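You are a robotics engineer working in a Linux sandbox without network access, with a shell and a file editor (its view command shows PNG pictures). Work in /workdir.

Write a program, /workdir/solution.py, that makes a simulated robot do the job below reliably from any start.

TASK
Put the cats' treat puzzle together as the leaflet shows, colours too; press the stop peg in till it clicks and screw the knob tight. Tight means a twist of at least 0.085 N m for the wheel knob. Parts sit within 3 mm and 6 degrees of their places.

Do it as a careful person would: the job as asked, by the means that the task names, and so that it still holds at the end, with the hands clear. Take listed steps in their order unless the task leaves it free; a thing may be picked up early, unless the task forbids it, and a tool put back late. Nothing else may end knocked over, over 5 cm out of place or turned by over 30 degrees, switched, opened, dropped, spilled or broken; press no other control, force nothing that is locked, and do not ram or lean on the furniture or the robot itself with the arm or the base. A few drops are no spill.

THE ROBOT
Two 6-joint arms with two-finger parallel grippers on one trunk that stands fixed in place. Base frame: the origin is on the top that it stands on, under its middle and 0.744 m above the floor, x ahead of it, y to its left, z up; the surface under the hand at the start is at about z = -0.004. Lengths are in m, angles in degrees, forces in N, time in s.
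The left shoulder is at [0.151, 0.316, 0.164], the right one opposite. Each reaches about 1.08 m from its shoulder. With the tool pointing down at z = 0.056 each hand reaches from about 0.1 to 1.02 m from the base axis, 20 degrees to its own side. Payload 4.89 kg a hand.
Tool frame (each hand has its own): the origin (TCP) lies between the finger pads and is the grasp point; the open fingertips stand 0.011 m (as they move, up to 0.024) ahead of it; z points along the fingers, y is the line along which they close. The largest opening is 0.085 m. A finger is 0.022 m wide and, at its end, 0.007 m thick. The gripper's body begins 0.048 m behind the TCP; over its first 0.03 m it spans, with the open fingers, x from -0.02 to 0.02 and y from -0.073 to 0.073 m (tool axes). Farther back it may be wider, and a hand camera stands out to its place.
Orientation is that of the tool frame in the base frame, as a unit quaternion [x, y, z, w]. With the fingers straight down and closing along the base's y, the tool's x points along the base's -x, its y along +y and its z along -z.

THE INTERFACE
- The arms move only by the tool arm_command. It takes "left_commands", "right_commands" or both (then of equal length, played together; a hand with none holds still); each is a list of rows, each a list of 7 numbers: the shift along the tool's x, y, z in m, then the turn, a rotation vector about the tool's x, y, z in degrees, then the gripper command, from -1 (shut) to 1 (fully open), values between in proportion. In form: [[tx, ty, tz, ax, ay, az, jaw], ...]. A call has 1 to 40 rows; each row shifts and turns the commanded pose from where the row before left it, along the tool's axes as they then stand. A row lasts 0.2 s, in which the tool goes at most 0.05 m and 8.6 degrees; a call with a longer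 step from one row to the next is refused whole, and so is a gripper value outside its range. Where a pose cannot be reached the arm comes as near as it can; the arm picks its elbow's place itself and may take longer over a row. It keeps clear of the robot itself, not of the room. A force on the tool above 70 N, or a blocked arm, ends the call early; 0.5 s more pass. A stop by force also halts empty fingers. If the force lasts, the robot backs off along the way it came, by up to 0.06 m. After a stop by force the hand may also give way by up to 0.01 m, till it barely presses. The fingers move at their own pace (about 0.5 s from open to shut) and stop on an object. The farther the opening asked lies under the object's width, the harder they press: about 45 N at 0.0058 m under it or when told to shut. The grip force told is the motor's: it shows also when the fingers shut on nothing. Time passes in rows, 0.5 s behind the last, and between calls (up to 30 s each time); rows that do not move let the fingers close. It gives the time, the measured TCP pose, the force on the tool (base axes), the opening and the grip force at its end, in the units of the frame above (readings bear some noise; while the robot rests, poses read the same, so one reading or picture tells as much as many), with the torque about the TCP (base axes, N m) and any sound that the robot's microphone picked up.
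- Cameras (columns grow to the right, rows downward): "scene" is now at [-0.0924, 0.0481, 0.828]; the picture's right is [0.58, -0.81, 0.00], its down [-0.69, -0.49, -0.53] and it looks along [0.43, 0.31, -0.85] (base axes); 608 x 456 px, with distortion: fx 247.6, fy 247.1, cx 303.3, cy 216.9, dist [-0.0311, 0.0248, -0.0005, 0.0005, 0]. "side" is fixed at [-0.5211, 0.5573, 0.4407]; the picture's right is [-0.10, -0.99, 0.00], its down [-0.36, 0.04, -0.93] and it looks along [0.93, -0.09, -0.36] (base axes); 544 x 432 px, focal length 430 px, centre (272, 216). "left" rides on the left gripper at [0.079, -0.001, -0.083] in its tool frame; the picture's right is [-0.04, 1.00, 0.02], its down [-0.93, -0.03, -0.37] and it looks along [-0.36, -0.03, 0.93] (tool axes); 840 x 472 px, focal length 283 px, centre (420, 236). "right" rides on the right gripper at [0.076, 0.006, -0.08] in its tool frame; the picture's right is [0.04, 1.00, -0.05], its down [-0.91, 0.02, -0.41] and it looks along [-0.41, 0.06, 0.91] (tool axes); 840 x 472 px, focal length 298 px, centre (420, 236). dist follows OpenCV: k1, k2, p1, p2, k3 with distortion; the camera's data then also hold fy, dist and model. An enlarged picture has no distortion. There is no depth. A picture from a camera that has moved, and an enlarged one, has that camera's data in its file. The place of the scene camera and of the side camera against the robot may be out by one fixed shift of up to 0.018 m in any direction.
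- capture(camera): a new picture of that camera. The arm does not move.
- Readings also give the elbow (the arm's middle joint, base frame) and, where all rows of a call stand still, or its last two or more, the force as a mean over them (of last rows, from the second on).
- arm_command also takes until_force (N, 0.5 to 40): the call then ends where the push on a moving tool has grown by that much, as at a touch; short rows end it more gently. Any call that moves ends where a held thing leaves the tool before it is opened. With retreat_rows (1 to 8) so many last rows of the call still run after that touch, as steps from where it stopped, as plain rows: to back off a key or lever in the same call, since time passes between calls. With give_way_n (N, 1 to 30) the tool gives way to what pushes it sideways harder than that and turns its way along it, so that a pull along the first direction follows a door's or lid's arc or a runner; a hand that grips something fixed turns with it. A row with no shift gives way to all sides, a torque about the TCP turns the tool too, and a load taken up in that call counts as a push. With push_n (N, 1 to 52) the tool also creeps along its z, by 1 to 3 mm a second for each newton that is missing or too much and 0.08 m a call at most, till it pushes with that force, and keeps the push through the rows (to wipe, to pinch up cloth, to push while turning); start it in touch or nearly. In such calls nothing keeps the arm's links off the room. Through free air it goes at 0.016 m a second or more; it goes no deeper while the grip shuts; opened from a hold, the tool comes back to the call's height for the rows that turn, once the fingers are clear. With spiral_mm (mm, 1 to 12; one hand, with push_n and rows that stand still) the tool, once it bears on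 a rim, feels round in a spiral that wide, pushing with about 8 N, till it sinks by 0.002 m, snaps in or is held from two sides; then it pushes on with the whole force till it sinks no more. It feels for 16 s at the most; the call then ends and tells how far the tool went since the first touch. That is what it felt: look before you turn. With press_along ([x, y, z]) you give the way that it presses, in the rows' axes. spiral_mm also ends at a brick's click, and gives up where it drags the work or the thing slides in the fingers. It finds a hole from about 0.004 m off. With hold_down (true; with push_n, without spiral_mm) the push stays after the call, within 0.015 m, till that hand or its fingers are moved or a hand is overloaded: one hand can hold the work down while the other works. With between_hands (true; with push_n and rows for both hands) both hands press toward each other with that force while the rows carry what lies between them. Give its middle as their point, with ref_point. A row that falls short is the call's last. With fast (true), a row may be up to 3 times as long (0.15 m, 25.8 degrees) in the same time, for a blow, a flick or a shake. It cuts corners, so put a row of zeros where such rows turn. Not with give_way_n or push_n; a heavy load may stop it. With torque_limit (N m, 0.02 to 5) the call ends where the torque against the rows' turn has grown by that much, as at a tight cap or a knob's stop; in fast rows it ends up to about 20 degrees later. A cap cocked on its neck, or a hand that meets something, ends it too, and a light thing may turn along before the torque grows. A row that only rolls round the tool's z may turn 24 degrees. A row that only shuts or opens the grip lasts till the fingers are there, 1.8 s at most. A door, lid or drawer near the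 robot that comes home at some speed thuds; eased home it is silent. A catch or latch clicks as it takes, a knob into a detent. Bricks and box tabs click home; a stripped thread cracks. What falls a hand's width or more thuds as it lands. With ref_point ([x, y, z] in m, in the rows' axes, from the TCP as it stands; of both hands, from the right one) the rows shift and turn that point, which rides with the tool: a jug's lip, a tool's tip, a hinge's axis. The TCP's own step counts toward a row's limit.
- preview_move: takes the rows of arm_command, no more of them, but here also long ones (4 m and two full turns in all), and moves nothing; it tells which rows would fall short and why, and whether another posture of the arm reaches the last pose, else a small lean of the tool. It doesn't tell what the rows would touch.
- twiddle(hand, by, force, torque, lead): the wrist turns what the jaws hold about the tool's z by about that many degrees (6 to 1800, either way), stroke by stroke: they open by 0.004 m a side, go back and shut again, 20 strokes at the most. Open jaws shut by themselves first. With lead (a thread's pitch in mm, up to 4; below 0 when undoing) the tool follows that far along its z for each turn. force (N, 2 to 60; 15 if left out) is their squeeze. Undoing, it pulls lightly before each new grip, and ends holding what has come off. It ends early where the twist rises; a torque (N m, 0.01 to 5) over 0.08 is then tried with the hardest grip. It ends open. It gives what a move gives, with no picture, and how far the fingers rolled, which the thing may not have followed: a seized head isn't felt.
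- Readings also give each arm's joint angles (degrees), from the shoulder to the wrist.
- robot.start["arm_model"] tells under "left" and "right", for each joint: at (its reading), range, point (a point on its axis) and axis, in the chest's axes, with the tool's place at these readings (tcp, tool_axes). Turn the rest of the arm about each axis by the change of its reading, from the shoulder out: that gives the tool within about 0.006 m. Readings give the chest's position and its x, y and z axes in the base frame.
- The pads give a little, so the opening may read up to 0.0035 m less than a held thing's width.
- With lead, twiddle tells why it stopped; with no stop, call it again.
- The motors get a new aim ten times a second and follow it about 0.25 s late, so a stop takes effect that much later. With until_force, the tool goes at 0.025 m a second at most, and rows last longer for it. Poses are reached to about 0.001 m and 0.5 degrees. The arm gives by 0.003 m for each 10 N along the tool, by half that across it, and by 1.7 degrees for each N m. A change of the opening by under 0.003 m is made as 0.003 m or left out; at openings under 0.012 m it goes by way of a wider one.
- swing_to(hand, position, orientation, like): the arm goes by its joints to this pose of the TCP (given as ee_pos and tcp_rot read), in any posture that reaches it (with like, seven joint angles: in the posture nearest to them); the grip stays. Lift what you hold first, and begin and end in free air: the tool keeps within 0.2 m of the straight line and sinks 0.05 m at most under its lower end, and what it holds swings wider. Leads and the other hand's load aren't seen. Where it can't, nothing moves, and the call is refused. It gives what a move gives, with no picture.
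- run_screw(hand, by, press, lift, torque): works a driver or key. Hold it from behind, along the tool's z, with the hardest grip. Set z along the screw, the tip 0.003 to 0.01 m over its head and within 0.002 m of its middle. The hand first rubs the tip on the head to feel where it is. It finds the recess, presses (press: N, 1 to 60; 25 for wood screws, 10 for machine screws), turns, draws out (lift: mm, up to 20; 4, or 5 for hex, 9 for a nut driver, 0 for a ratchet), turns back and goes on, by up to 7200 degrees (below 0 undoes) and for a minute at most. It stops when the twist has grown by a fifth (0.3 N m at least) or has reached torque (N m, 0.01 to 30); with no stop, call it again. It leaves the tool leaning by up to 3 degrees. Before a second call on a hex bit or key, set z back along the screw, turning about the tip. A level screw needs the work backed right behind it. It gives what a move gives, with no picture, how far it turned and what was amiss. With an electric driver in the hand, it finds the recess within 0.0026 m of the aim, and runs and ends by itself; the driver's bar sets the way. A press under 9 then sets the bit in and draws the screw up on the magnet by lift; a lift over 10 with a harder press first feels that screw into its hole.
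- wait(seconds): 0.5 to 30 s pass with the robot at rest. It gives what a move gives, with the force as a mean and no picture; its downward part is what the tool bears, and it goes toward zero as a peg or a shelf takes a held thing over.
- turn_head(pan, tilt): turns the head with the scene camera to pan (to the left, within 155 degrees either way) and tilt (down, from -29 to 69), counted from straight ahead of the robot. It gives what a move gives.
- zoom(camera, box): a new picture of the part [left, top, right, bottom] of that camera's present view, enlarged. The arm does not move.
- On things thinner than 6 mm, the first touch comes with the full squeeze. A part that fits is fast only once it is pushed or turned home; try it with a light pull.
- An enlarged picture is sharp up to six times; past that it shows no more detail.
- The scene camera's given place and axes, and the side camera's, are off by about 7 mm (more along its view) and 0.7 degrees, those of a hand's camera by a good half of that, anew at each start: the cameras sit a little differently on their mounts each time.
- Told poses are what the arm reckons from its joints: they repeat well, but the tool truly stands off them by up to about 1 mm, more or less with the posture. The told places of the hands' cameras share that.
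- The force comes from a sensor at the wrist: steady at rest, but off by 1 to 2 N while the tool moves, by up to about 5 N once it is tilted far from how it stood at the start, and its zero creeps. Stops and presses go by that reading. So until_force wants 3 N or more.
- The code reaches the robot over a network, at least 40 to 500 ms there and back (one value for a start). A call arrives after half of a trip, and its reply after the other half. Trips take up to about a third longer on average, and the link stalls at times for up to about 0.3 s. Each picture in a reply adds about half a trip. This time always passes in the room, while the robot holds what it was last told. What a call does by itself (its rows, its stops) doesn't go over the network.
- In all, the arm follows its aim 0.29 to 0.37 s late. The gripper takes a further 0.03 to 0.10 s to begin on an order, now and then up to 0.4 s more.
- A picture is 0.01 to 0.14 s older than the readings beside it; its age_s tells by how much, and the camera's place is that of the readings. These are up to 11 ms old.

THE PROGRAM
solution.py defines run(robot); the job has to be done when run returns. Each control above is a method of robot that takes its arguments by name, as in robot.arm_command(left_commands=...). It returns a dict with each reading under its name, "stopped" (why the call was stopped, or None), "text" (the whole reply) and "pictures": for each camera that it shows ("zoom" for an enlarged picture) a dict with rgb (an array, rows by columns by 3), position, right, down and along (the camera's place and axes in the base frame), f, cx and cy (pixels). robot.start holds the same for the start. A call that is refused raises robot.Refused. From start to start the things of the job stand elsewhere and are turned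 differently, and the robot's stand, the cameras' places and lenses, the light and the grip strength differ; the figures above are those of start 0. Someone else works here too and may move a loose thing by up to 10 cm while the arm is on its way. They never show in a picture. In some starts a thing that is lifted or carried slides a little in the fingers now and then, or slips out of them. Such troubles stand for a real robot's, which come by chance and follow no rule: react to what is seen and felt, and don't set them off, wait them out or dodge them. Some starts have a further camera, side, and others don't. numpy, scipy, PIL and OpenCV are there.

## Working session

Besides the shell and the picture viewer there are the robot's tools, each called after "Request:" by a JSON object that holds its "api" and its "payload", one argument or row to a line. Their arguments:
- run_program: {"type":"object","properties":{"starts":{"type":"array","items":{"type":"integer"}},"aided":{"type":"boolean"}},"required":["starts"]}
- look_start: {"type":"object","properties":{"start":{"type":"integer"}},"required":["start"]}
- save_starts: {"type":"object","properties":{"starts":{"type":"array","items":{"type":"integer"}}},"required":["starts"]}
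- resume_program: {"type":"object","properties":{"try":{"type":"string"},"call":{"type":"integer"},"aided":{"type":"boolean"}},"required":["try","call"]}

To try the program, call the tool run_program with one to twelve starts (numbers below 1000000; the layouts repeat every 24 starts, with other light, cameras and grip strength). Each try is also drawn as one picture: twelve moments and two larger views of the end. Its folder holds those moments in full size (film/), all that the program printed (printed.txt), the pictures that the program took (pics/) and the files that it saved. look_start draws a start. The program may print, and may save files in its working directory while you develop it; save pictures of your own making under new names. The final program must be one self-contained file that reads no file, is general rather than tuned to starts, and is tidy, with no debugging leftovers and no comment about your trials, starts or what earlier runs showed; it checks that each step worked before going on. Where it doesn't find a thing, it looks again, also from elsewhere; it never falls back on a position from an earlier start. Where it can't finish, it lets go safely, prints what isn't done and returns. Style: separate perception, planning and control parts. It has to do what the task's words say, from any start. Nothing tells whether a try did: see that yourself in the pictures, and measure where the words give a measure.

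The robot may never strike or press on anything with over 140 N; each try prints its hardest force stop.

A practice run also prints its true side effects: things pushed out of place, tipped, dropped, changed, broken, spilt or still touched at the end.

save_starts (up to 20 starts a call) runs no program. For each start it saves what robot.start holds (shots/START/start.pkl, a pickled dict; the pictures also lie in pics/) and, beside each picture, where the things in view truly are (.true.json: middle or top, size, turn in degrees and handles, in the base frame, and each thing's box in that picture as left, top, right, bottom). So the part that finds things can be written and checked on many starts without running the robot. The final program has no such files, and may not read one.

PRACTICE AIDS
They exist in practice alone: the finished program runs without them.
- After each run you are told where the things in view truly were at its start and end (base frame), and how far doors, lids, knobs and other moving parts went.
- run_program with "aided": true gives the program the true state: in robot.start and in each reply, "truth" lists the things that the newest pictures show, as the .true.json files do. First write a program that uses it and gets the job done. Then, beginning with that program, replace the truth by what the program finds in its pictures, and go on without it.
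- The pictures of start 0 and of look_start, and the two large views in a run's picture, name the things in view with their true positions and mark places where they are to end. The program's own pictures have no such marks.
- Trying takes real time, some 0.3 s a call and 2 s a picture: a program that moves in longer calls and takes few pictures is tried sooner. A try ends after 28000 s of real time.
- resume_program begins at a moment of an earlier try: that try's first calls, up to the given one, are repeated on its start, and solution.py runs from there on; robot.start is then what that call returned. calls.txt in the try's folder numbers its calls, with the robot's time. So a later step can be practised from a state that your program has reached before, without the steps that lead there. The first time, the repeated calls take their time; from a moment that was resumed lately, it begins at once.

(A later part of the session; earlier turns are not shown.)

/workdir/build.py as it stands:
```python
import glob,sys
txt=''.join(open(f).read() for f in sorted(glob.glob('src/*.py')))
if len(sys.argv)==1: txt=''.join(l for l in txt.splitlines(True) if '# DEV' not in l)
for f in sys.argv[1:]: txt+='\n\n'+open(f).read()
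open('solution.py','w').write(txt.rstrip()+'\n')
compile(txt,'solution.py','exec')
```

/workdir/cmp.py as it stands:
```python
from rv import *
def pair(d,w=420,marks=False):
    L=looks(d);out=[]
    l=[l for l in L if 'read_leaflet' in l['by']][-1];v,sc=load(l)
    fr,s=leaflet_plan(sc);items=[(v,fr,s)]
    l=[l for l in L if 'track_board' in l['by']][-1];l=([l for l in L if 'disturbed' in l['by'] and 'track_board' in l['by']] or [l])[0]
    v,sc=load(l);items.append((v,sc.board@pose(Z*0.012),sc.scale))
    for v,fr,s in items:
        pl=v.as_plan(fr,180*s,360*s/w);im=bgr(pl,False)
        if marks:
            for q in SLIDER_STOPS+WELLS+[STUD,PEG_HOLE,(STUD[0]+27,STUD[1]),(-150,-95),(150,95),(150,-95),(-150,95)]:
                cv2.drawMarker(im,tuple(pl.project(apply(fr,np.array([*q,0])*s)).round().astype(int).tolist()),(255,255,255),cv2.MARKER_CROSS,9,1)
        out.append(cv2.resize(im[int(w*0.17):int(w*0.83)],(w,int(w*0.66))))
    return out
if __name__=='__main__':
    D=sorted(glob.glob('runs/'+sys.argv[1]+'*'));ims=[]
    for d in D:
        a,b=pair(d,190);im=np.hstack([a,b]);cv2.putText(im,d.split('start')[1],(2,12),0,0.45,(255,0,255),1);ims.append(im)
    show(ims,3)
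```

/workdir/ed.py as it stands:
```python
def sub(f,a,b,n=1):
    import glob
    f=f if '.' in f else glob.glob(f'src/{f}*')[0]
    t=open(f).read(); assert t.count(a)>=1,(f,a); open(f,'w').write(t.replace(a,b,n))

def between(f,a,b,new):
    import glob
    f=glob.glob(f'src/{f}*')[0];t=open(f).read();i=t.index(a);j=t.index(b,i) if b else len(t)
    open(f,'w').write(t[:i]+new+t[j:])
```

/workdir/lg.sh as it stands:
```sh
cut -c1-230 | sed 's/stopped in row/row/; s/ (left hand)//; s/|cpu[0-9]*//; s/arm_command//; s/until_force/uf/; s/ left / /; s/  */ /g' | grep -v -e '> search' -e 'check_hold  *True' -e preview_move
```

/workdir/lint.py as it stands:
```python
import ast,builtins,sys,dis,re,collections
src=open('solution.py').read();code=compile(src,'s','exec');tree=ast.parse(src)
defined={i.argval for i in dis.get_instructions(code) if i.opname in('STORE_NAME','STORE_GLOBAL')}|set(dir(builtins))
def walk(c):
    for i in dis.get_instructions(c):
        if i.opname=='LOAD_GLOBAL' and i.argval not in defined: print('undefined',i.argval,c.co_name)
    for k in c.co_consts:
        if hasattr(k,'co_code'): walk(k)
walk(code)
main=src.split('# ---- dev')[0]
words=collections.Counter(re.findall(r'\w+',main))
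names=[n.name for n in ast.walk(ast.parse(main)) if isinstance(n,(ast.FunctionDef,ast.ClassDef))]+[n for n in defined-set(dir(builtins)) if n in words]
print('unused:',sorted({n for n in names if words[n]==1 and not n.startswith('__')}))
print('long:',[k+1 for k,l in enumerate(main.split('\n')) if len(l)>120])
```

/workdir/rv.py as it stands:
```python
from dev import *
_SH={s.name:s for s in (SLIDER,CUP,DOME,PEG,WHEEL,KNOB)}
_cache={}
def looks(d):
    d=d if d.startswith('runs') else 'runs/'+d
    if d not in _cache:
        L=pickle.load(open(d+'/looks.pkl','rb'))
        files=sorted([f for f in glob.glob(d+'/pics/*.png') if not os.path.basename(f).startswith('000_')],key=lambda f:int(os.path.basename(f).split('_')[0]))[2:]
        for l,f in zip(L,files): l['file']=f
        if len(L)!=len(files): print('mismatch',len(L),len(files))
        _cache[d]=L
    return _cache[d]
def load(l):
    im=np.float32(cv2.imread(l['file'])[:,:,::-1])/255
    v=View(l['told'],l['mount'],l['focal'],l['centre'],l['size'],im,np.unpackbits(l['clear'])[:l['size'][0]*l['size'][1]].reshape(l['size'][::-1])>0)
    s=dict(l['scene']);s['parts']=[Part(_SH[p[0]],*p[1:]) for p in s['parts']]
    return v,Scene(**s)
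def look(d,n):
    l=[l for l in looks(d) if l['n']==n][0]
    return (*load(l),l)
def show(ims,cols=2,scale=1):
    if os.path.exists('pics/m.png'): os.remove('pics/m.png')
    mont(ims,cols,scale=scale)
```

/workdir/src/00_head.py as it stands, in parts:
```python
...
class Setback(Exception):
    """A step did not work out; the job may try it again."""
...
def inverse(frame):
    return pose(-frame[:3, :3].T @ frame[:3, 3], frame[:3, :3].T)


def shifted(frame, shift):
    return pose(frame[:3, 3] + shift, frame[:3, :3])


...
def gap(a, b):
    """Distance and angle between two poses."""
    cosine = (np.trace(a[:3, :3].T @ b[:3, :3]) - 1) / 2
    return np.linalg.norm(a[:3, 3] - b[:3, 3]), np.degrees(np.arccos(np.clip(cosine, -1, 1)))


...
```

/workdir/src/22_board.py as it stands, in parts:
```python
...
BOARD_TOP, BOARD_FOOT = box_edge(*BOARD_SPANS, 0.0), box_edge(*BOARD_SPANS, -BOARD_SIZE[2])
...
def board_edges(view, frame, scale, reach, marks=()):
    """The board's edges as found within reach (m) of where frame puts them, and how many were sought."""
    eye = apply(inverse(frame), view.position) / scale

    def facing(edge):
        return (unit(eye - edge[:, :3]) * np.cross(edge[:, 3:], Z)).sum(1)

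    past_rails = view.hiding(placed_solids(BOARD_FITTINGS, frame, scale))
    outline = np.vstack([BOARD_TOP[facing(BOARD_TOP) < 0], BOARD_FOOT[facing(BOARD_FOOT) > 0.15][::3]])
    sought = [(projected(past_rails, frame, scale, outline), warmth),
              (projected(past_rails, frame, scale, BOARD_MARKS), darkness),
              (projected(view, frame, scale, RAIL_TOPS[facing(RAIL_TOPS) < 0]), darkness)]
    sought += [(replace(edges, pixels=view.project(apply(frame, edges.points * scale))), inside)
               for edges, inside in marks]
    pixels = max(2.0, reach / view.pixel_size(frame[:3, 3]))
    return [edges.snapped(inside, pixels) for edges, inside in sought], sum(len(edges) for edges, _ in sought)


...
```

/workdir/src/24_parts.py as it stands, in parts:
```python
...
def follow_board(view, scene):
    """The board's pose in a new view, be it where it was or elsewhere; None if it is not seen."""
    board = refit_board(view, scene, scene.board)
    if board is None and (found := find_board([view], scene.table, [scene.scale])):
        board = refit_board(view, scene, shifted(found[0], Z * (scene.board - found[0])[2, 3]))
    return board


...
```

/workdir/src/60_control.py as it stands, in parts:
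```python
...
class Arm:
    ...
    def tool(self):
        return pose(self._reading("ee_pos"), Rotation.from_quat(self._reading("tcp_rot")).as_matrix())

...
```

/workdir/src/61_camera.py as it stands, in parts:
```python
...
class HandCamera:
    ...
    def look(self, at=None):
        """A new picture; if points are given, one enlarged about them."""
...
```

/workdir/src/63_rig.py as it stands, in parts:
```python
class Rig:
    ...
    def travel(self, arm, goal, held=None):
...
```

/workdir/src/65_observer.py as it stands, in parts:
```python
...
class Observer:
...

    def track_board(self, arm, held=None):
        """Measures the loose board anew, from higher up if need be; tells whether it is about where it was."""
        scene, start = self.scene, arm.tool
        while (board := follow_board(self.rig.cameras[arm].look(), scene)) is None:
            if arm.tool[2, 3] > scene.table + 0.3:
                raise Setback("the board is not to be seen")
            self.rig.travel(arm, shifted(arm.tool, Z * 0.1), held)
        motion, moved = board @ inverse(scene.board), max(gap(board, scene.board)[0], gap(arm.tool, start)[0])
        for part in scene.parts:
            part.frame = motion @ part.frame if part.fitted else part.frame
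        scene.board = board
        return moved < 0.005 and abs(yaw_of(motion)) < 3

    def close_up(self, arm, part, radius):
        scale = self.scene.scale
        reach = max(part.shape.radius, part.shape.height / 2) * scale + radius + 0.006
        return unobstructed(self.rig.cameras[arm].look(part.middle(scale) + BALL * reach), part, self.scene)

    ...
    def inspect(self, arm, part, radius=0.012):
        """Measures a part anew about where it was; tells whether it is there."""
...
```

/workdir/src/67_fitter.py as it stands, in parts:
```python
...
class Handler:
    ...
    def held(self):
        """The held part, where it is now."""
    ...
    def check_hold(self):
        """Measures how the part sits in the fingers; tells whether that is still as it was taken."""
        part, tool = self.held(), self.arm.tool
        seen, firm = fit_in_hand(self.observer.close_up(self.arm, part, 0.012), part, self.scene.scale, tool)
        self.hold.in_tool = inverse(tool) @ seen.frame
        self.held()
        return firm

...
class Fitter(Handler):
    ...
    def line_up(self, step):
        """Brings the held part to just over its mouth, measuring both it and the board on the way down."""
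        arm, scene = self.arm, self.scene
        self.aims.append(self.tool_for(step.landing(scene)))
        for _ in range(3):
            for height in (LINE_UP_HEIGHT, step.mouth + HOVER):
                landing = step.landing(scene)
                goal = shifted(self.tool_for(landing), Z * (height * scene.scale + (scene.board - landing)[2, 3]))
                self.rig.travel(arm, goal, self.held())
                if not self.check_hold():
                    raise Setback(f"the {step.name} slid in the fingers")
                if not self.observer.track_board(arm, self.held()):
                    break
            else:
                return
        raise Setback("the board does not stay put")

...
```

View /workdir/pics/m.png

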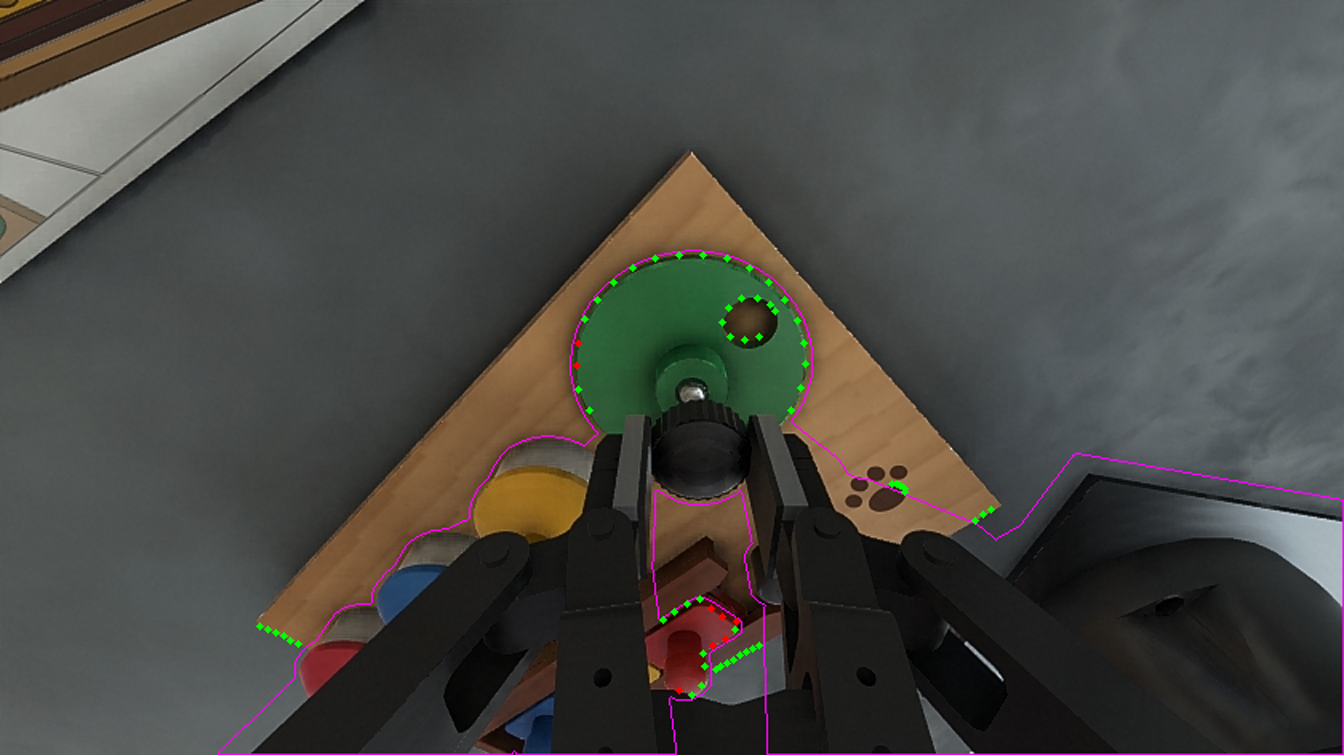

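```bash
cd /workdir && python3 - <<'E'
from ed import *
sub('22','BOARD_TOP[facing(BOARD_TOP) < 0]','BOARD_TOP[facing(BOARD_TOP) < 0.02]')
between('65','    def track_board','    def close_up','''    def track_board(self, arm, held=None):
        """Measures the loose board anew, from higher up if need be; tells whether it is about where it was."""
        scene, start = self.scene, arm.tool
        while (board := follow_board(self.rig.cameras[arm].look(), scene)) is None:
            if arm.tool[2, 3] > scene.table + 0.3:
                raise Setback("the board is not to be seen")
            self.rig.travel(arm, shifted(arm.tool, Z * 0.1), held)
        motion, stayed = board @ inverse(scene.board), np.less(gap(board, scene.board), (0.005, 3)).all()
        for part in scene.parts:
            part.frame = motion @ part.frame if part.fitted else part.frame
        scene.board = board
        if stayed and gap(arm.tool, start)[0] > 0.005:
            self.rig.travel(arm, start, held)
        return stayed

''')
sub('67','''                if not self.check_hold():
                    raise Setback(f"the {step.name} slid in the fingers")
                if not self.observer.track_board(arm, self.held()):
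                    break
''','''                if not self.observer.track_board(arm, self.held()):
                    break
                if not self.check_hold():
                    raise Setback(f"the {step.name} slid in the fingers")
''')
E
cat > j2.py <<'E'
"""j2.py RUN : summary of an unaided run from its logs"""
import glob,sys,re
for d in sorted(glob.glob('runs/'+sys.argv[1]+'*')):
    t=open(d+'/log.txt').read()
    print(d[9:],re.findall(r'rolled: (\d+)',t),'low scores',[s for s in re.findall(r'(?:inspect.* sc|fit sc) ([\d.]+)',t) if float(s)<0.72],'track False',t.count('False \n'),'scans',t.count('scan '),'aside',t.count('set_aside'),re.findall(r'cpu\d+',t)[-1])
E
python3 j2.py 032; python3 cmp.py 032
```

```text
start48 ['360', '900', '900', '152'] low scores ['0.69'] track False 3 scans 4 aside 2 cpu52
start49 ['360', '900', '268', '442'] low scores ['0.00'] track False 0 scans 4 aside 0 cpu45
start50 ['360', '900', '821'] low scores ['0.00'] track False 0 scans 3 aside 0 cpu46
start51 ['360', '900', '900', '441'] low scores ['0.60'] track False 0 scans 3 aside 1 cpu45
start52 ['360', '900', '520'] low scores ['0.70'] track False 0 scans 10 aside 1 cpu49
start53 ['360', '900', '900', '298'] low scores ['0.33', '0.69', '0.71'] track False 0 scans 6 aside 0 cpu50
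start54 ['360', '900', '900', '274'] low scores ['0.00'] track False 0 scans 9 aside 0 cpu46
start55 ['20', '900', '791', '320', '99'] low scores ['0.67'] track False 0 scans 8 aside 0 cpu50
start56 [] low scores ['0.00'] track False 0 scans 19 aside 0 cpu58
start57 ['35', '900', '560', '568', '0'] low scores ['0.69'] track False 0 scans 2 aside 0 cpu45
start58 ['360', '900', '536'] low scores ['0.69', '0.00'] track False 0 scans 6 aside 1 cpu47
start59 ['360', '900', '900', '38', '0'] low scores [] track False 0 scans 3 aside 1 cpu46
```

View /workdir/pics/m.png

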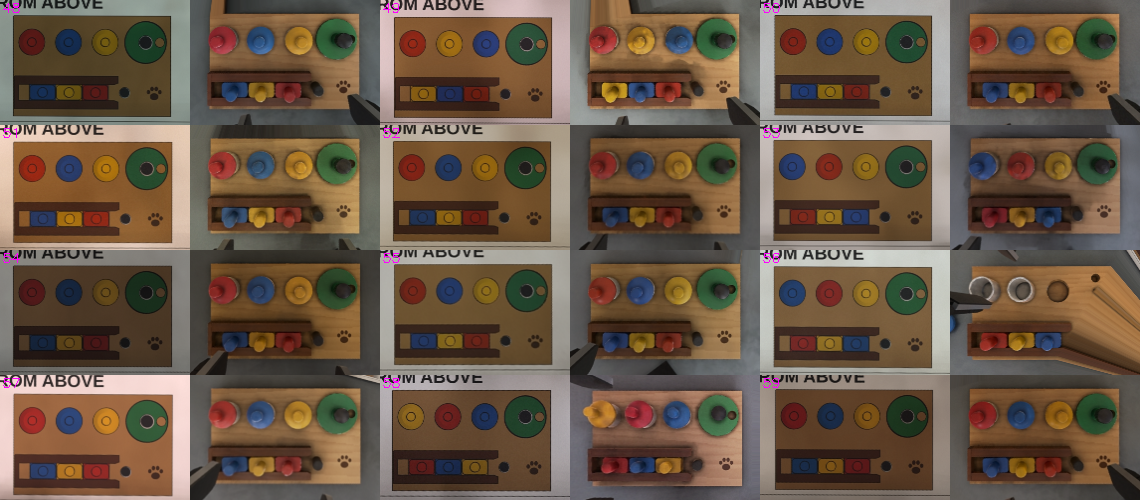

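```bash
cd /workdir && grep -B4 -A5 'sc 0.33' runs/032_start53/log.txt | sh lg.sh; echo; grep -B3 -A3 'sc 0.60' runs/032_start51/log.txt | sh lg.sh; echo; grep 'scan\|identify' runs/032_start52/log.txt | sh lg.sh; echo;  grep 'scan\|identify' runs/032_start54/log.txt | sh lg.sh
```

```text
[38|65s] agreement [0.93 0.88 0.83 0.9 0.9 0.84 0.87 0.93 0.79 0.91]
[38|65s] calibrate True scale 0.9374 
[44|80s] read_leaflet (['red', 'yellow', 'blue'], ['blue', 'red', 'yellow'])
[55|85s] identify False black knob [ 0.15 0.02 -0. ] sc 0.33
[55|85s] scan [0.28 0.29 0.28] missing ['red dome', 'yellow slider', 'steel cup', 'black stop peg', 'black knob']
[61|96s] identify False black knob [-0.16 -0.22 -0. ] sc 0.43
[62|96s] identify False black knob [-0.22 -0.18 -0. ] sc 0.51
[63|96s] identify False black stop peg [-0.19 -0.27 -0.01] sc 0.36
[64|96s] identify False black knob [-0.13 -0.12 -0. ] sc 0.56
--
[207|325s] > take black stop peg
[210|330s] approach black stop peg tilt 15
[211|330s] inspect black stop peg True sc 1.00
[214|335s] inspect black stop peg False sc 0.33
[217|339s] > insert black stop peg
[220|347s] in hand: expected sc 1.00 | fit sc 1.00 True
[221|347s] track_board black stop peg True 
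[224|350s] in hand: expected sc 1.00 | fit sc 1.00 True

[397|523s] > take black knob
[399|530s] approach black knob tilt 15
[400|530s] inspect black knob True sc 0.81
[404|535s] inspect black knob False sc 0.60
[408|540s] > set_aside 
[411|544s] in hand: expected sc 1.00 | fit sc 1.00 True

[58|77s] identify True black stop peg [ 0.28 0.31 -0. ] sc 0.60
[58|77s] scan [0.28 0.29 0.28] missing ['blue dome', 'black stop peg', 'black knob']
[63|90s] identify False black knob [-0. -0.14 -0. ] sc 0.55
[64|90s] identify False black knob [ 0.49 0.75 -0. ] sc 0.48
[65|90s] identify True black knob [ 0.59 0.76 -0. ] sc 0.66
[66|90s] identify True black knob [ 0.59 0.76 -0. ] sc 0.62
[66|90s] scan [0.5 0.44 0.28] missing ['black stop peg', 'black knob']
[71|103s] identify False black stop peg [-0.16 -0.11 -0. ] sc 0.49
[73|103s] identify False black knob [-0.21 -0.2 -0. ] sc 0.44
[74|103s] identify False black stop peg [-0.17 -0.05 -0. ] sc 0.34
[74|103s] scan [0.05 0.16 0.28] missing ['black knob']
[78|112s] identify False black knob [ 0.61 0.76 -0. ] sc 0.35
[79|112s] identify False black knob [ 0.49 0.43 -0. ] sc 0.14
[79|112s] scan [0.65 0.74 0.25] missing ['black knob']
[82|120s] scan [ 0.48 -0.11 0.25] missing ['black knob']
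[86|126s] identify False black knob [ 0.53 0.37 -0. ] sc 0.43
[87|126s] identify False black knob [ 0.13 0.07 -0. ] sc 0.34
[88|126s] identify False black knob [ 0.48 0.41 -0. ] sc 0.30
[89|126s] identify False black knob [ 0.45 0.67 -0. ] sc 0.16
[89|126s] scan [0.47 0.59 0.28] missing ['black knob']
[93|132s] identify False black knob [-0.3 -0.36 -0. ] sc 0.36
[94|132s] identify True black knob [ 0.02 0.17 -0. ] sc 0.63
[95|132s] identify False black knob [-0. -0.15 -0. ] sc 0.48
[96|132s] identify False black knob [-0.21 -0.19 -0. ] sc 0.46
[96|132s] scan [0.14 0.18 0.28] missing ['black knob']
[101|144s] identify False black knob [ 0.61 0.75 -0. ] sc 0.46
[101|144s] scan [0.73 0.52 0.25] missing ['black knob']
[106|154s] identify True black knob [ 0.02 0.17 -0. ] sc 0.77
[107|154s] identify False black knob [-0.01 -0.12 -0. ] sc 0.49
[107|154s] scan [0.41 0.15 0.28] missing ['black knob']
[112|166s] scan [-0.27 0.12 0.28] missing []

[54|77s] scan [0.28 0.29 0.28] missing ['red slider', 'yellow slider', 'blue dome', 'steel cup', 'black stop peg']
[59|86s] scan [0.47 0.59 0.28] missing ['red slider', 'yellow slider', 'black stop peg']
[65|93s] identify False black stop peg [-0.12 -0.1 -0. ] sc 0.51
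[65|93s] scan [0.05 0.16 0.28] missing ['black stop peg']
[68|102s] scan [0.5 0.44 0.28] missing ['black stop peg']
[71|108s] scan [ 0.2 -0.1 0.18] missing ['black stop peg']
[74|116s] scan [0.66 0.74 0.25] missing ['black stop peg']
[77|120s] scan [0.23 0.61 0.28] missing ['black stop peg']
[82|126s] identify False black stop peg [-0.04 -0.12 -0. ] sc 0.42
[82|126s] scan [-0.11 0.23 0.28] missing []
[329|450s] scan [0.47 0.59 0.28] missing []
```

```bash
cd /workdir && python3 build.py x_log.py && python3 lint.py; df -h /workdir | tail -1; du -sh runs
```

```text
unused: ['run']
long: []
/dev/vda        252G  7.9G   74G  10% /
6.4G	runs
```

Request:
{"api": "run_program", "payload": {
  "starts": [56,60,61,62,63,64,65,66,67,68,69,70],
  "aided": true
}}

```text
start 56: the program ran to its end; ended at 904 s after 492 calls; force stops 0; side effects: none; picture: runs/033_start56/film.png
truly, at the start (base frame, m): puzzle board middle [0.405, 0.387, 0.02], turned -129.0 degrees; red slider middle [0.4, 0.681, 0.009], turned 19.0 degrees; treat cup middle [0.299, 0.571, 0.007], turned -143.0 degrees; red dome middle [0.576, 0.848, 0.01], turned -89.0 degrees; yellow slider middle [0.11, 0.304, 0.009], turned -158.0 degrees; treat cup middle [0.146, 0.203, 0.007], turned -79.0 degrees; yellow dome middle [0.592, 0.654, 0.01], turned -129.0 degrees; blue slider middle [0.254, 0.215, 0.009], turned -132.0 degrees; treat cup middle [0.518, 0.676, 0.007], turned -136.0 degrees; blue dome middle [0.543, 0.595, 0.01], turned -124.0 degrees; treat wheel middle [0.326, 0.161, 0.001], turned -135.0 degrees; stop peg middle [0.187, 0.161, 0.007], turned -119.0 degrees; wheel knob middle [0.088, 0.055, 0.0], turned -136.0 degrees; puzzle leaflet middle [0.579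, 0.181, 0.127], turned -130.0 degrees
truly, at the end (base frame, m): puzzle board middle [0.403, 0.388, 0.02], turned -130.0 degrees; red slider middle [0.428, 0.5, 0.037], turned 47.0 degrees; treat cup middle [0.519, 0.451, 0.022], turned 178.0 degrees; red dome middle [0.471, 0.393, 0.049], turned -114.0 degrees; yellow slider middle [0.393, 0.458, 0.037], turned -130.0 degrees; treat cup middle [0.422, 0.336, 0.022], turned -14.0 degrees; yellow dome middle [0.422, 0.336, 0.049], turned -154.0 degrees; blue slider middle [0.358, 0.418, 0.037], turned -130.0 degrees; treat cup middle [0.471, 0.394, 0.022], turned -161.0 degrees; blue dome middle [0.519, 0.451, 0.049], turned -134.0 degrees; treat wheel middle [0.37, 0.274, 0.028], turned -130.0 degrees; stop peg middle [0.32, 0.372, 0.022], turned -31.0 degrees; wheel knob middle [0.37, 0.274, 0.048], turned -137.0 degrees; puzzle leaflet middle [0.579, 0.181, 0.127], turned -130.0 degrees
The puzzle is together.

start 60: the program ran to its end; ended at 1046 s after 513 calls; force stops 0; side effects: none; picture: runs/033_start60/film.png
truly, at the start (base frame, m): puzzle board middle [0.26, 0.346, 0.025], turned -116.0 degrees; blue slider middle [0.08, 0.04, 0.016], turned 147.0 degrees; treat cup middle [0.309, 0.528, 0.014], turned -121.0 degrees; blue dome middle [0.595, 0.671, 0.016], turned -129.0 degrees; yellow slider middle [0.381, 0.643, 0.016], turned -16.0 degrees; treat cup middle [0.193, 0.517, 0.014], turned -124.0 degrees; yellow dome middle [0.466, 0.626, 0.016], turned -90.0 degrees; red slider middle [0.114, -0.055, 0.016], turned 115.0 degrees; treat cup middle [0.213, 0.125, 0.014], turned -80.0 degrees; red dome middle [0.509, 0.458, 0.016], turned -171.0 degrees; treat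 wheel middle [0.261, 0.017, 0.008], turned -110.0 degrees; stop peg middle [0.109, 0.117, 0.014], turned -150.0 degrees; wheel knob middle [0.126, -0.109, 0.008], turned -106.0 degrees; puzzle leaflet middle [0.544, 0.11, 0.124], turned -118.0 degrees
truly, at the end (base frame, m): puzzle board middle [0.255, 0.347, 0.025], turned -118.0 degrees; blue slider middle [0.257, 0.449, 0.04], turned 59.0 degrees; treat cup middle [0.313, 0.364, 0.027], turned -165.0 degrees; blue dome middle [0.313, 0.365, 0.051], turned -147.0 degrees; yellow slider middle [0.234, 0.407, 0.04], turned -119.0 degrees; treat cup middle [0.281, 0.307, 0.027], turned 162.0 degrees; yellow dome middle [0.281, 0.307, 0.051], turned -136.0 degrees; red slider middle [0.212, 0.365, 0.04], turned 61.0 degrees; treat cup middle [0.344, 0.422, 0.027], turned -4.0 degrees; red dome middle [0.344, 0.422, 0.051], turned -154.0 degrees; treat wheel middle [0.247, 0.242, 0.033], turned -119.0 degrees; stop peg middle [0.186, 0.318, 0.027], turned -145.0 degrees; wheel knob middle [0.247, 0.242, 0.05], turned -7.0 degrees; puzzle leaflet middle [0.544, 0.11, 0.124], turned -118.0 degrees
red slider: the red slider slid in the fingers
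The puzzle is together.

start 61: the program ran to its end; ended at 901 s after 506 calls; force stops 0; side effects: none; picture: runs/033_start61/film.png
truly, at the start (base frame, m): puzzle board middle [0.398, 0.302, 0.015], turned -129.0 degrees; red slider middle [0.67, 0.494, 0.006], turned -64.0 degrees; treat cup middle [0.28, 0.527, 0.004], turned -132.0 degrees; red dome middle [0.152, 0.284, 0.007], turned -94.0 degrees; blue slider middle [0.209, 0.172, 0.006], turned -148.0 degrees; treat cup middle [0.477, 0.616, 0.004], turned -164.0 degrees; blue dome middle [0.605, 0.422, 0.007], turned -102.0 degrees; yellow slider middle [0.013, 0.203, 0.006], turned -172.0 degrees; treat cup middle [0.663, 0.588, 0.004], turned -118.0 degrees; yellow dome middle [0.601, 0.696, 0.007], turned -154.0 degrees; treat wheel middle [0.25, 0.098, -0.001], turned -135.0 degrees; stop peg middle [0.053, 0.122, 0.004], turned -151.0 degrees; wheel knob middle [0.125, -0.022, -0.002], turned -108.0 degrees; puzzle leaflet middle [0.631, 0.164, 0.124], turned -144.0 degrees
truly, at the end (base frame, m): puzzle board middle [0.397, 0.302, 0.015], turned -130.0 degrees; red slider middle [0.418, 0.399, 0.03], turned -128.0 degrees; treat cup middle [0.497, 0.357, 0.017], turned -173.0 degrees; red dome middle [0.455, 0.307, 0.041], turned -43.0 degrees; blue slider middle [0.387, 0.364, 0.03], turned -129.0 degrees; treat cup middle [0.456, 0.308, 0.017], turned 155.0 degrees; blue dome middle [0.413, 0.257, 0.041], turned -126.0 degrees; yellow slider middle [0.358, 0.328, 0.03], turned -129.0 degrees; treat cup middle [0.413, 0.257, 0.017], turned -158.0 degrees; yellow dome middle [0.496, 0.357, 0.041], turned 165.0 degrees; treat wheel middle [0.368, 0.203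, 0.023], turned -130.0 degrees; stop peg middle [0.324, 0.288, 0.017], turned -32.0 degrees; wheel knob middle [0.368, 0.203, 0.04], turned -136.0 degrees
The puzzle is together.

start 62: the program ran to its end; ended at 970 s after 572 calls; force stops 0; side effects: none; picture: runs/033_start62/film.png
truly, at the start (base frame, m): puzzle board middle [0.409, 0.344, 0.018], turned -129.0 degrees; blue slider middle [0.157, 0.04, 0.008], turned 134.0 degrees; treat cup middle [0.373, 0.51, 0.006], turned -155.0 degrees; blue dome middle [0.692, 0.653, 0.009], turned -164.0 degrees; yellow slider middle [0.118, 0.117, 0.008], turned -157.0 degrees; treat cup middle [0.605, 0.47, 0.006], turned -114.0 degrees; yellow dome middle [0.228, 0.122, 0.009], turned -153.0 degrees; red slider middle [0.494, 0.585, 0.008], turned -145.0 degrees; treat cup middle [0.485, 0.68, 0.006], turned -170.0 degrees; red dome middle [0.622, 0.573, 0.009], turned -169.0 degrees; treat wheel middle [0.279, 0.061, 0.001], turned -137.0 degrees; stop peg middle [0.184, 0.368, 0.006], turned -135.0 degrees; wheel knob middle [0.075, 0.05, 0.0], turned -166.0 degrees; puzzle leaflet middle [0.657, 0.256, 0.119], turned -133.0 degrees
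truly, at the end (base frame, m): puzzle board middle [0.408, 0.345, 0.018], turned -130.0 degrees; blue slider middle [0.43, 0.447, 0.034], turned -132.0 degrees; treat cup middle [0.513, 0.402, 0.02], turned -136.0 degrees; blue dome middle [0.469, 0.35, 0.045], turned 171.0 degrees; yellow slider middle [0.398, 0.41, 0.034], turned -131.0 degrees; treat cup middle [0.425, 0.298, 0.02], turned -108.0 degrees; yellow dome middle [0.425, 0.298, 0.045], turned -115.0 degrees; red slider middle [0.366, 0.373, 0.034], turned -130.0 degrees; treat cup middle [0.469, 0.35, 0.02], turned 150.0 degrees; red dome middle [0.513, 0.402, 0.045], turned -179.0 degrees; treat wheel middle [0.377, 0.242, 0.026], turned -131.0 degrees; stop peg middle [0.332, 0.33, 0.02], turned -82.0 degrees; wheel knob middle [0.377, 0.241, 0.044], turned -93.0 degrees
yellow slider: the yellow slider sticks in the track
black stop peg: the black stop peg is not where it was
yellow dome: the yellow dome does not go in
The puzzle is together.

start 63: the program ran to its end; ended at 1021 s after 523 calls; force stops 0; side effects: none; picture: runs/033_start63/film.png
truly, at the start (base frame, m): puzzle board middle [0.4, 0.386, 0.026], turned -130.0 degrees; red slider middle [0.534, 0.533, 0.016], turned -73.0 degrees; treat cup middle [0.091, 0.29, 0.014], turned -122.0 degrees; red dome middle [0.483, 0.585, 0.017], turned -137.0 degrees; yellow slider middle [0.419, 0.635, 0.016], turned -166.0 degrees; treat cup middle [0.133, 0.04, 0.014], turned -100.0 degrees; yellow dome middle [0.629, 0.485, 0.017], turned -113.0 degrees; blue slider middle [0.236, 0.252, 0.016], turned -108.0 degrees; treat cup middle [0.481, 0.744, 0.014], turned -94.0 degrees; blue dome middle [0.548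, 0.722, 0.017], turned -145.0 degrees; treat wheel middle [0.32, 0.17, 0.008], turned -130.0 degrees; stop peg middle [0.164, 0.135, 0.014], turned -165.0 degrees; wheel knob middle [0.029, 0.106, 0.008], turned -148.0 degrees; puzzle leaflet middle [0.656, 0.203, 0.124], turned -121.0 degrees
truly, at the end (base frame, m): puzzle board middle [0.397, 0.383, 0.026], turned -131.0 degrees; red slider middle [0.423, 0.489, 0.042], turned -132.0 degrees; treat cup middle [0.415, 0.334, 0.028], turned -11.0 degrees; red dome middle [0.461, 0.387, 0.054], turned -163.0 degrees; yellow slider middle [0.39, 0.451, 0.042], turned -133.0 degrees; treat cup middle [0.461, 0.387, 0.028], turned 55.0 degrees; yellow dome middle [0.415, 0.334, 0.054], turned -108.0 degrees; blue slider middle [0.356, 0.411, 0.042], turned -131.0 degrees; treat cup middle [0.508, 0.44, 0.028], turned -127.0 degrees; blue dome middle [0.507, 0.44, 0.054], turned -171.0 degrees; treat wheel middle [0.364, 0.276, 0.034], turned -131.0 degrees; stop peg middle [0.319, 0.369, 0.028], turned -68.0 degrees; wheel knob middle [0.364, 0.276, 0.053], turned -93.0 degrees
steel cup: the steel cup slid in the fingers
The puzzle is together.

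start 64: the program ran to its end; ended at 954 s after 488 calls; force stops 0; side effects: none; picture: runs/033_start64/film.png
truly, at the start (base frame, m): puzzle board middle [0.312, 0.315, 0.025], turned -128.0 degrees; blue slider middle [0.136, -0.065, 0.015], turned 29.0 degrees; treat cup middle [0.29, 0.535, 0.013], turned -146.0 degrees; blue dome middle [0.45, 0.729, 0.016], turned -92.0 degrees; yellow slider middle [0.168, 0.147, 0.015], turned 64.0 degrees; treat cup middle [0.475, 0.42, 0.013], turned -163.0 degrees; yellow dome middle [0.082, 0.274, 0.016], turned -127.0 degrees; red slider middle [0.54, 0.546, 0.015], turned -113.0 degrees; treat cup middle [0.406, 0.627, 0.013], turned -119.0 degrees; red dome middle [0.545, 0.377, 0.016], turned -145.0 degrees; treat wheel middle [0.222, 0.056, 0.007], turned -93.0 degrees; stop peg middle [0.074, 0.121, 0.013], turned -135.0 degrees; wheel knob middle [0.001, 0.109, 0.007], turned -83.0 degrees; puzzle leaflet middle [0.497, 0.089, 0.126], turned -121.0 degrees
truly, at the end (base frame, m): puzzle board middle [0.308, 0.32, 0.025], turned -131.0 degrees; blue slider middle [0.331, 0.421, 0.04], turned 49.0 degrees; treat cup middle [0.369, 0.324, 0.027], turned 158.0 degrees; blue dome middle [0.369, 0.325, 0.051], turned -149.0 degrees; yellow slider middle [0.299, 0.384, 0.04], turned 49.0 degrees; treat cup middle [0.413, 0.375, 0.027], turned -162.0 degrees; yellow dome middle [0.325, 0.273, 0.051], turned -61.0 degrees; red slider middle [0.267, 0.347, 0.04], turned -130.0 degrees; treat cup middle [0.325, 0.273, 0.027], turned -174.0 degrees; red dome middle [0.413, 0.376, 0.051], turned -173.0 degrees; treat wheel middle [0.277, 0.217, 0.033], turned -131.0 degrees; stop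 peg middle [0.232, 0.306, 0.027], turned -166.0 degrees; wheel knob middle [0.277, 0.217, 0.05], turned -173.0 degrees; puzzle leaflet middle [0.497, 0.089, 0.126], turned -121.0 degrees
The puzzle is together.

start 65: the program ran to its end; ended at 852 s after 541 calls; force stops 0; side effects: none; picture: runs/033_start65/film.png
truly, at the start (base frame, m): puzzle board middle [0.388, 0.351, 0.024], turned -126.0 degrees; blue slider middle [0.208, 0.212, 0.014], turned -131.0 degrees; treat cup middle [0.143, 0.15, 0.012], turned -111.0 degrees; blue dome middle [0.575, 0.489, 0.014], turned -144.0 degrees; yellow slider middle [0.329, 0.541, 0.014], turned -153.0 degrees; treat cup middle [0.405, 0.62, 0.012], turned -137.0 degrees; yellow dome middle [0.501, 0.577, 0.014], turned -144.0 degrees; red slider middle [0.147, 0.286, 0.014], turned -106.0 degrees; treat cup middle [0.415, 0.779, 0.012], turned -122.0 degrees; red dome middle [0.541, 0.698, 0.014], turned -141.0 degrees; treat wheel middle [0.277, 0.147, 0.005], turned -140.0 degrees; stop peg middle [0.19, 0.056, 0.012], turned -136.0 degrees; wheel knob middle [0.048, 0.164, 0.005], turned -148.0 degrees; puzzle leaflet middle [0.634, 0.229, 0.129], turned -117.0 degrees
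truly, at the end (base frame, m): puzzle board middle [0.386, 0.351, 0.024], turned -127.0 degrees; blue slider middle [0.403, 0.464, 0.041], turned -127.0 degrees; treat cup middle [0.409, 0.301, 0.026], turned -59.0 degrees; blue dome middle [0.453, 0.361, 0.054], turned -120.0 degrees; yellow slider middle [0.371, 0.421, 0.041], turned 53.0 degrees; treat cup middle [0.453, 0.361, 0.026], turned -173.0 degrees; yellow dome middle [0.409, 0.301, 0.054], turned -166.0 degrees; red slider middle [0.338, 0.378, 0.041], turned -127.0 degrees; treat cup middle [0.497, 0.42, 0.026], turned -159.0 degrees; red dome middle [0.498, 0.421, 0.054], turned -165.0 degrees; treat wheel middle [0.359, 0.235, 0.033], turned -127.0 degrees; stop peg middle [0.304, 0.33, 0.027], turned 29.0 degrees; wheel knob middle [0.359, 0.236, 0.052], turned 167.0 degrees; puzzle leaflet middle [0.634, 0.229, 0.129], turned -117.0 degrees
yellow slider: the yellow slider is not where it was
yellow slider: the yellow slider slid in the fingers
The puzzle is together.

start 66: the program ran to its end; ended at 885 s after 521 calls; force stops 0; side effects: none; picture: runs/033_start66/film.png
truly, at the start (base frame, m): puzzle board middle [0.305, 0.397, 0.025], turned -119.0 degrees; red slider middle [0.029, 0.198, 0.015], turned -161.0 degrees; treat cup middle [0.392, 0.57, 0.013], turned -122.0 degrees; red dome middle [0.616, 0.467, 0.015], turned -160.0 degrees; yellow slider middle [0.096, 0.164, 0.015], turned -146.0 degrees; treat cup middle [0.495, 0.563, 0.013], turned -109.0 degrees; yellow dome middle [0.655, 0.671, 0.015], turned -164.0 degrees; blue slider middle [0.431, 0.705, 0.015], turned 94.0 degrees; treat cup middle [0.099, 0.264, 0.013], turned -163.0 degrees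; blue dome middle [0.656, 0.533, 0.015], turned -125.0 degrees; treat wheel middle [0.196, 0.155, 0.006], turned -122.0 degrees; stop peg middle [0.194, 0.047, 0.013], turned -163.0 degrees; wheel knob middle [0.055, -0.063, 0.006], turned -169.0 degrees; puzzle leaflet middle [0.516, 0.194, 0.14], turned -130.0 degrees
truly, at the end (base frame, m): puzzle board middle [0.304, 0.397, 0.025], turned -120.0 degrees; red slider middle [0.307, 0.508, 0.041], turned -119.0 degrees; treat cup middle [0.366, 0.414, 0.027], turned -137.0 degrees; red dome middle [0.365, 0.414, 0.053], turned -175.0 degrees; yellow slider middle [0.282, 0.462, 0.041], turned -122.0 degrees; treat cup middle [0.402, 0.476, 0.027], turned -109.0 degrees; yellow dome middle [0.331, 0.352, 0.053], turned -179.0 degrees; blue slider middle [0.257, 0.417, 0.041], turned 61.0 degrees; treat cup middle [0.331, 0.352, 0.027], turned -88.0 degrees; blue dome middle [0.401, 0.476, 0.053], turned -124.0 degrees; treat wheel middle [0.292, 0.284, 0.033], turned -119.0 degrees; stop peg middle [0.228, 0.367, 0.027], turned -156.0 degrees; wheel knob middle [0.292, 0.283, 0.052], turned -14.0 degrees; puzzle leaflet middle [0.516, 0.194, 0.14], turned -130.0 degrees
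The puzzle is together.

start 67: the program ran to its end; ended at 766 s after 474 calls; force stops 0; side effects: none; picture: runs/033_start67/film.png
truly, at the start (base frame, m): puzzle board middle [0.299, 0.201, 0.021], turned -97.0 degrees; blue slider middle [0.271, 0.593, 0.012], turned 39.0 degrees; treat cup middle [0.331, 0.415, 0.01], turned -131.0 degrees; blue dome middle [0.474, 0.464, 0.012], turned -99.0 degrees; yellow slider middle [0.194, 0.506, 0.012], turned -6.0 degrees; treat cup middle [0.218, -0.117, 0.01], turned -100.0 degrees; yellow dome middle [0.282, 0.499, 0.012], turned -55.0 degrees; red slider middle [0.171, -0.035, 0.012], turned -96.0 degrees; treat cup middle [0.257, -0.049, 0.01], turned -99.0 degrees; red dome middle [0.339, 0.683, 0.012], turned -90.0 degrees; treat wheel middle [0.34, -0.062, 0.004], turned -54.0 degrees; stop peg middle [0.311, -0.183, 0.01], turned -149.0 degrees; wheel knob middle [0.112, -0.099, 0.004], turned -117.0 degrees; puzzle leaflet middle [0.606, 0.083, 0.128], turned -88.0 degrees
truly, at the end (base frame, m): puzzle board middle [0.298, 0.202, 0.021], turned -98.0 degrees; blue slider middle [0.263, 0.296, 0.036], turned -95.0 degrees; treat cup middle [0.346, 0.239, 0.023], turned -169.0 degrees; blue dome middle [0.346, 0.239, 0.047], turned -138.0 degrees; yellow slider middle [0.256, 0.249, 0.036], turned -97.0 degrees; treat cup middle [0.337, 0.173, 0.023], turned -61.0 degrees; yellow dome middle [0.337, 0.173, 0.047], turned -108.0 degrees; red slider middle [0.25, 0.202, 0.036], turned 84.0 degrees; treat cup middle [0.355, 0.304, 0.023], turned -46.0 degrees; red dome middle [0.354, 0.304, 0.047], turned -143.0 degrees; treat wheel middle [0.327, 0.101, 0.029], turned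 -97.0 degrees; stop peg middle [0.243, 0.151, 0.023], turned 168.0 degrees; wheel knob middle [0.327, 0.101, 0.046], turned -160.0 degrees
The puzzle is together.

start 68: the program ran to its end; ended at 1082 s after 539 calls; force stops 0; side effects: none; picture: runs/033_start68/film.png
truly, at the start (base frame, m): puzzle board middle [0.27, 0.299, 0.017], turned -134.0 degrees; red slider middle [0.446, 0.422, 0.008], turned 136.0 degrees; treat cup middle [0.177, 0.093, 0.006], turned -81.0 degrees; red dome middle [0.421, 0.491, 0.008], turned -134.0 degrees; yellow slider middle [0.239, 0.578, 0.008], turned 108.0 degrees; treat cup middle [0.09, -0.025, 0.006], turned -134.0 degrees; yellow dome middle [0.041, 0.084, 0.008], turned -161.0 degrees; blue slider middle [0.522, 0.623, 0.008], turned 129.0 degrees; treat cup middle [0.35, 0.533, 0.006], turned -83.0 degrees; blue dome middle [0.392, 0.645, 0.008], turned -127.0 degrees; treat wheel middle [0.293, 0.028, 0.0], turned -124.0 degrees; stop peg middle [0.151, -0.071, 0.006], turned -152.0 degrees; wheel knob middle [0.088, -0.164, 0.0], turned -114.0 degrees; puzzle leaflet middle [0.606, 0.147, 0.135], turned -119.0 degrees
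truly, at the end (base frame, m): puzzle board middle [0.268, 0.299, 0.017], turned -135.0 degrees; red slider middle [0.297, 0.395, 0.032], turned 45.0 degrees; treat cup middle [0.373, 0.346, 0.019], turned -51.0 degrees; red dome middle [0.328, 0.299, 0.043], turned -164.0 degrees; yellow slider middle [0.264, 0.361, 0.032], turned 44.0 degrees; treat cup middle [0.282, 0.253, 0.019], turned -87.0 degrees; yellow dome middle [0.282, 0.253, 0.043], turned -87.0 degrees; blue slider middle [0.231, 0.328, 0.032], turned 44.0 degrees; treat cup middle [0.327, 0.299, 0.019], turned -128.0 degrees; blue dome middle [0.373, 0.345, 0.043], turned -171.0 degrees; treat wheel middle [0.231, 0.202, 0.024], turned -135.0 degrees; stop peg middle [0.195, 0.291, 0.02], turned -96.0 degrees; wheel knob middle [0.231, 0.202, 0.041], turned -47.0 degrees; puzzle leaflet middle [0.606, 0.147, 0.135], turned -119.0 degrees
red slider: the red slider slid in the fingers
steel cup: the steel cup slid in the fingers
The puzzle is together.

start 69: the program ran to its end; ended at 861 s after 498 calls; force stops 1, the hardest at 82 N; side effects: none; picture: runs/033_start69/film.png
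truly, at the start (base frame, m): puzzle board middle [0.293, 0.145, 0.017], turned -98.0 degrees; red slider middle [0.361, 0.491, 0.008], turned -85.0 degrees; treat cup middle [0.148, 0.188, 0.006], turned -109.0 degrees; red dome middle [0.114, -0.181, 0.009], turned -99.0 degrees; yellow slider middle [0.17, -0.226, 0.008], turned -97.0 degrees; treat cup middle [0.337, 0.324, 0.006], turned -111.0 degrees; yellow dome middle [0.412, 0.355, 0.009], turned -125.0 degrees; blue slider middle [0.183, -0.093, 0.008], turned -105.0 degrees; treat cup middle [0.181, 0.425, 0.006], turned -62.0 degrees; blue dome middle [0.385, 0.583, 0.009], turned -112.0 degrees; treat wheel middle [0.292, -0.136, 0.0], turned -106.0 degrees; stop peg middle [0.235, -0.259, 0.006], turned -124.0 degrees; wheel knob middle [0.255, -0.398, 0.0], turned -71.0 degrees; puzzle leaflet middle [0.576, 0.076, 0.116], turned -81.0 degrees
truly, at the end (base frame, m): puzzle board middle [0.291, 0.145, 0.017], turned -98.0 degrees; red slider middle [0.257, 0.241, 0.033], turned -97.0 degrees; treat cup middle [0.35, 0.247, 0.02], turned -57.0 degrees; red dome middle [0.34, 0.181, 0.044], turned -61.0 degrees; yellow slider middle [0.25, 0.194, 0.033], turned -97.0 degrees; treat cup middle [0.34, 0.181, 0.02], turned -176.0 degrees; yellow dome middle [0.33, 0.115, 0.044], turned -133.0 degrees; blue slider middle [0.244, 0.146, 0.033], turned -98.0 degrees; treat cup middle [0.33, 0.115, 0.02], turned 154.0 degrees; blue dome middle [0.349, 0.246, 0.044], turned -167.0 degrees; treat wheel middle [0.32, 0.042, 0.025], turned -100.0 degrees; stop peg middle [0.236, 0.093, 0.02], turned -152.0 degrees; wheel knob middle [0.32, 0.042, 0.043], turned -26.0 degrees
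The puzzle is together.

start 70: the program ran to its end; ended at 782 s after 486 calls; force stops 0; side effects: none; picture: runs/033_start70/film.png
truly, at the start (base frame, m): puzzle board middle [0.384, 0.227, 0.025], turned -146.0 degrees; blue slider middle [0.156, 0.308, 0.015], turned -136.0 degrees; treat cup middle [0.377, 0.588, 0.014], turned -164.0 degrees; blue dome middle [0.494, 0.422, 0.016], turned -149.0 degrees; yellow slider middle [0.434, 0.481, 0.015], turned 174.0 degrees; treat cup middle [0.023, 0.176, 0.014], turned -150.0 degrees; yellow dome middle [0.489, 0.565, 0.016], turned -143.0 degrees; red slider middle [0.098, 0.268, 0.015], turned -86.0 degrees; treat cup middle [0.543, 0.493, 0.014], turned -156.0 degrees; red dome middle [0.613, 0.663, 0.016], turned -128.0 degrees; treat wheel middle [0.217, 0.045, 0.008], turned -174.0 degrees; stop peg middle [0.112, 0.021, 0.014], turned -116.0 degrees; wheel knob middle [0.082, 0.114, 0.008], turned -116.0 degrees; puzzle leaflet middle [0.622, 0.122, 0.136], turned -149.0 degrees
truly, at the end (base frame, m): puzzle board middle [0.382, 0.228, 0.025], turned -147.0 degrees; blue slider middle [0.432, 0.315, 0.04], turned -149.0 degrees; treat cup middle [0.495, 0.25, 0.027], turned 123.0 degrees; blue dome middle [0.44, 0.216, 0.05], turned -176.0 degrees; yellow slider middle [0.392, 0.29, 0.04], turned 33.0 degrees; treat cup middle [0.385, 0.18, 0.027], turned -103.0 degrees; yellow dome middle [0.386, 0.18, 0.05], turned 171.0 degrees; red slider middle [0.353, 0.264, 0.04], turned 33.0 degrees; treat cup middle [0.44, 0.215, 0.027], turned 132.0 degrees; red dome middle [0.495, 0.251, 0.05], turned -169.0 degrees; treat wheel middle [0.325, 0.141, 0.032], turned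 -148.0 degrees; stop peg middle [0.309, 0.236, 0.027], turned -78.0 degrees; wheel knob middle [0.325, 0.142, 0.049], turned -85.0 degrees
yellow slider: the yellow slider is not where it was
The puzzle is together.
```

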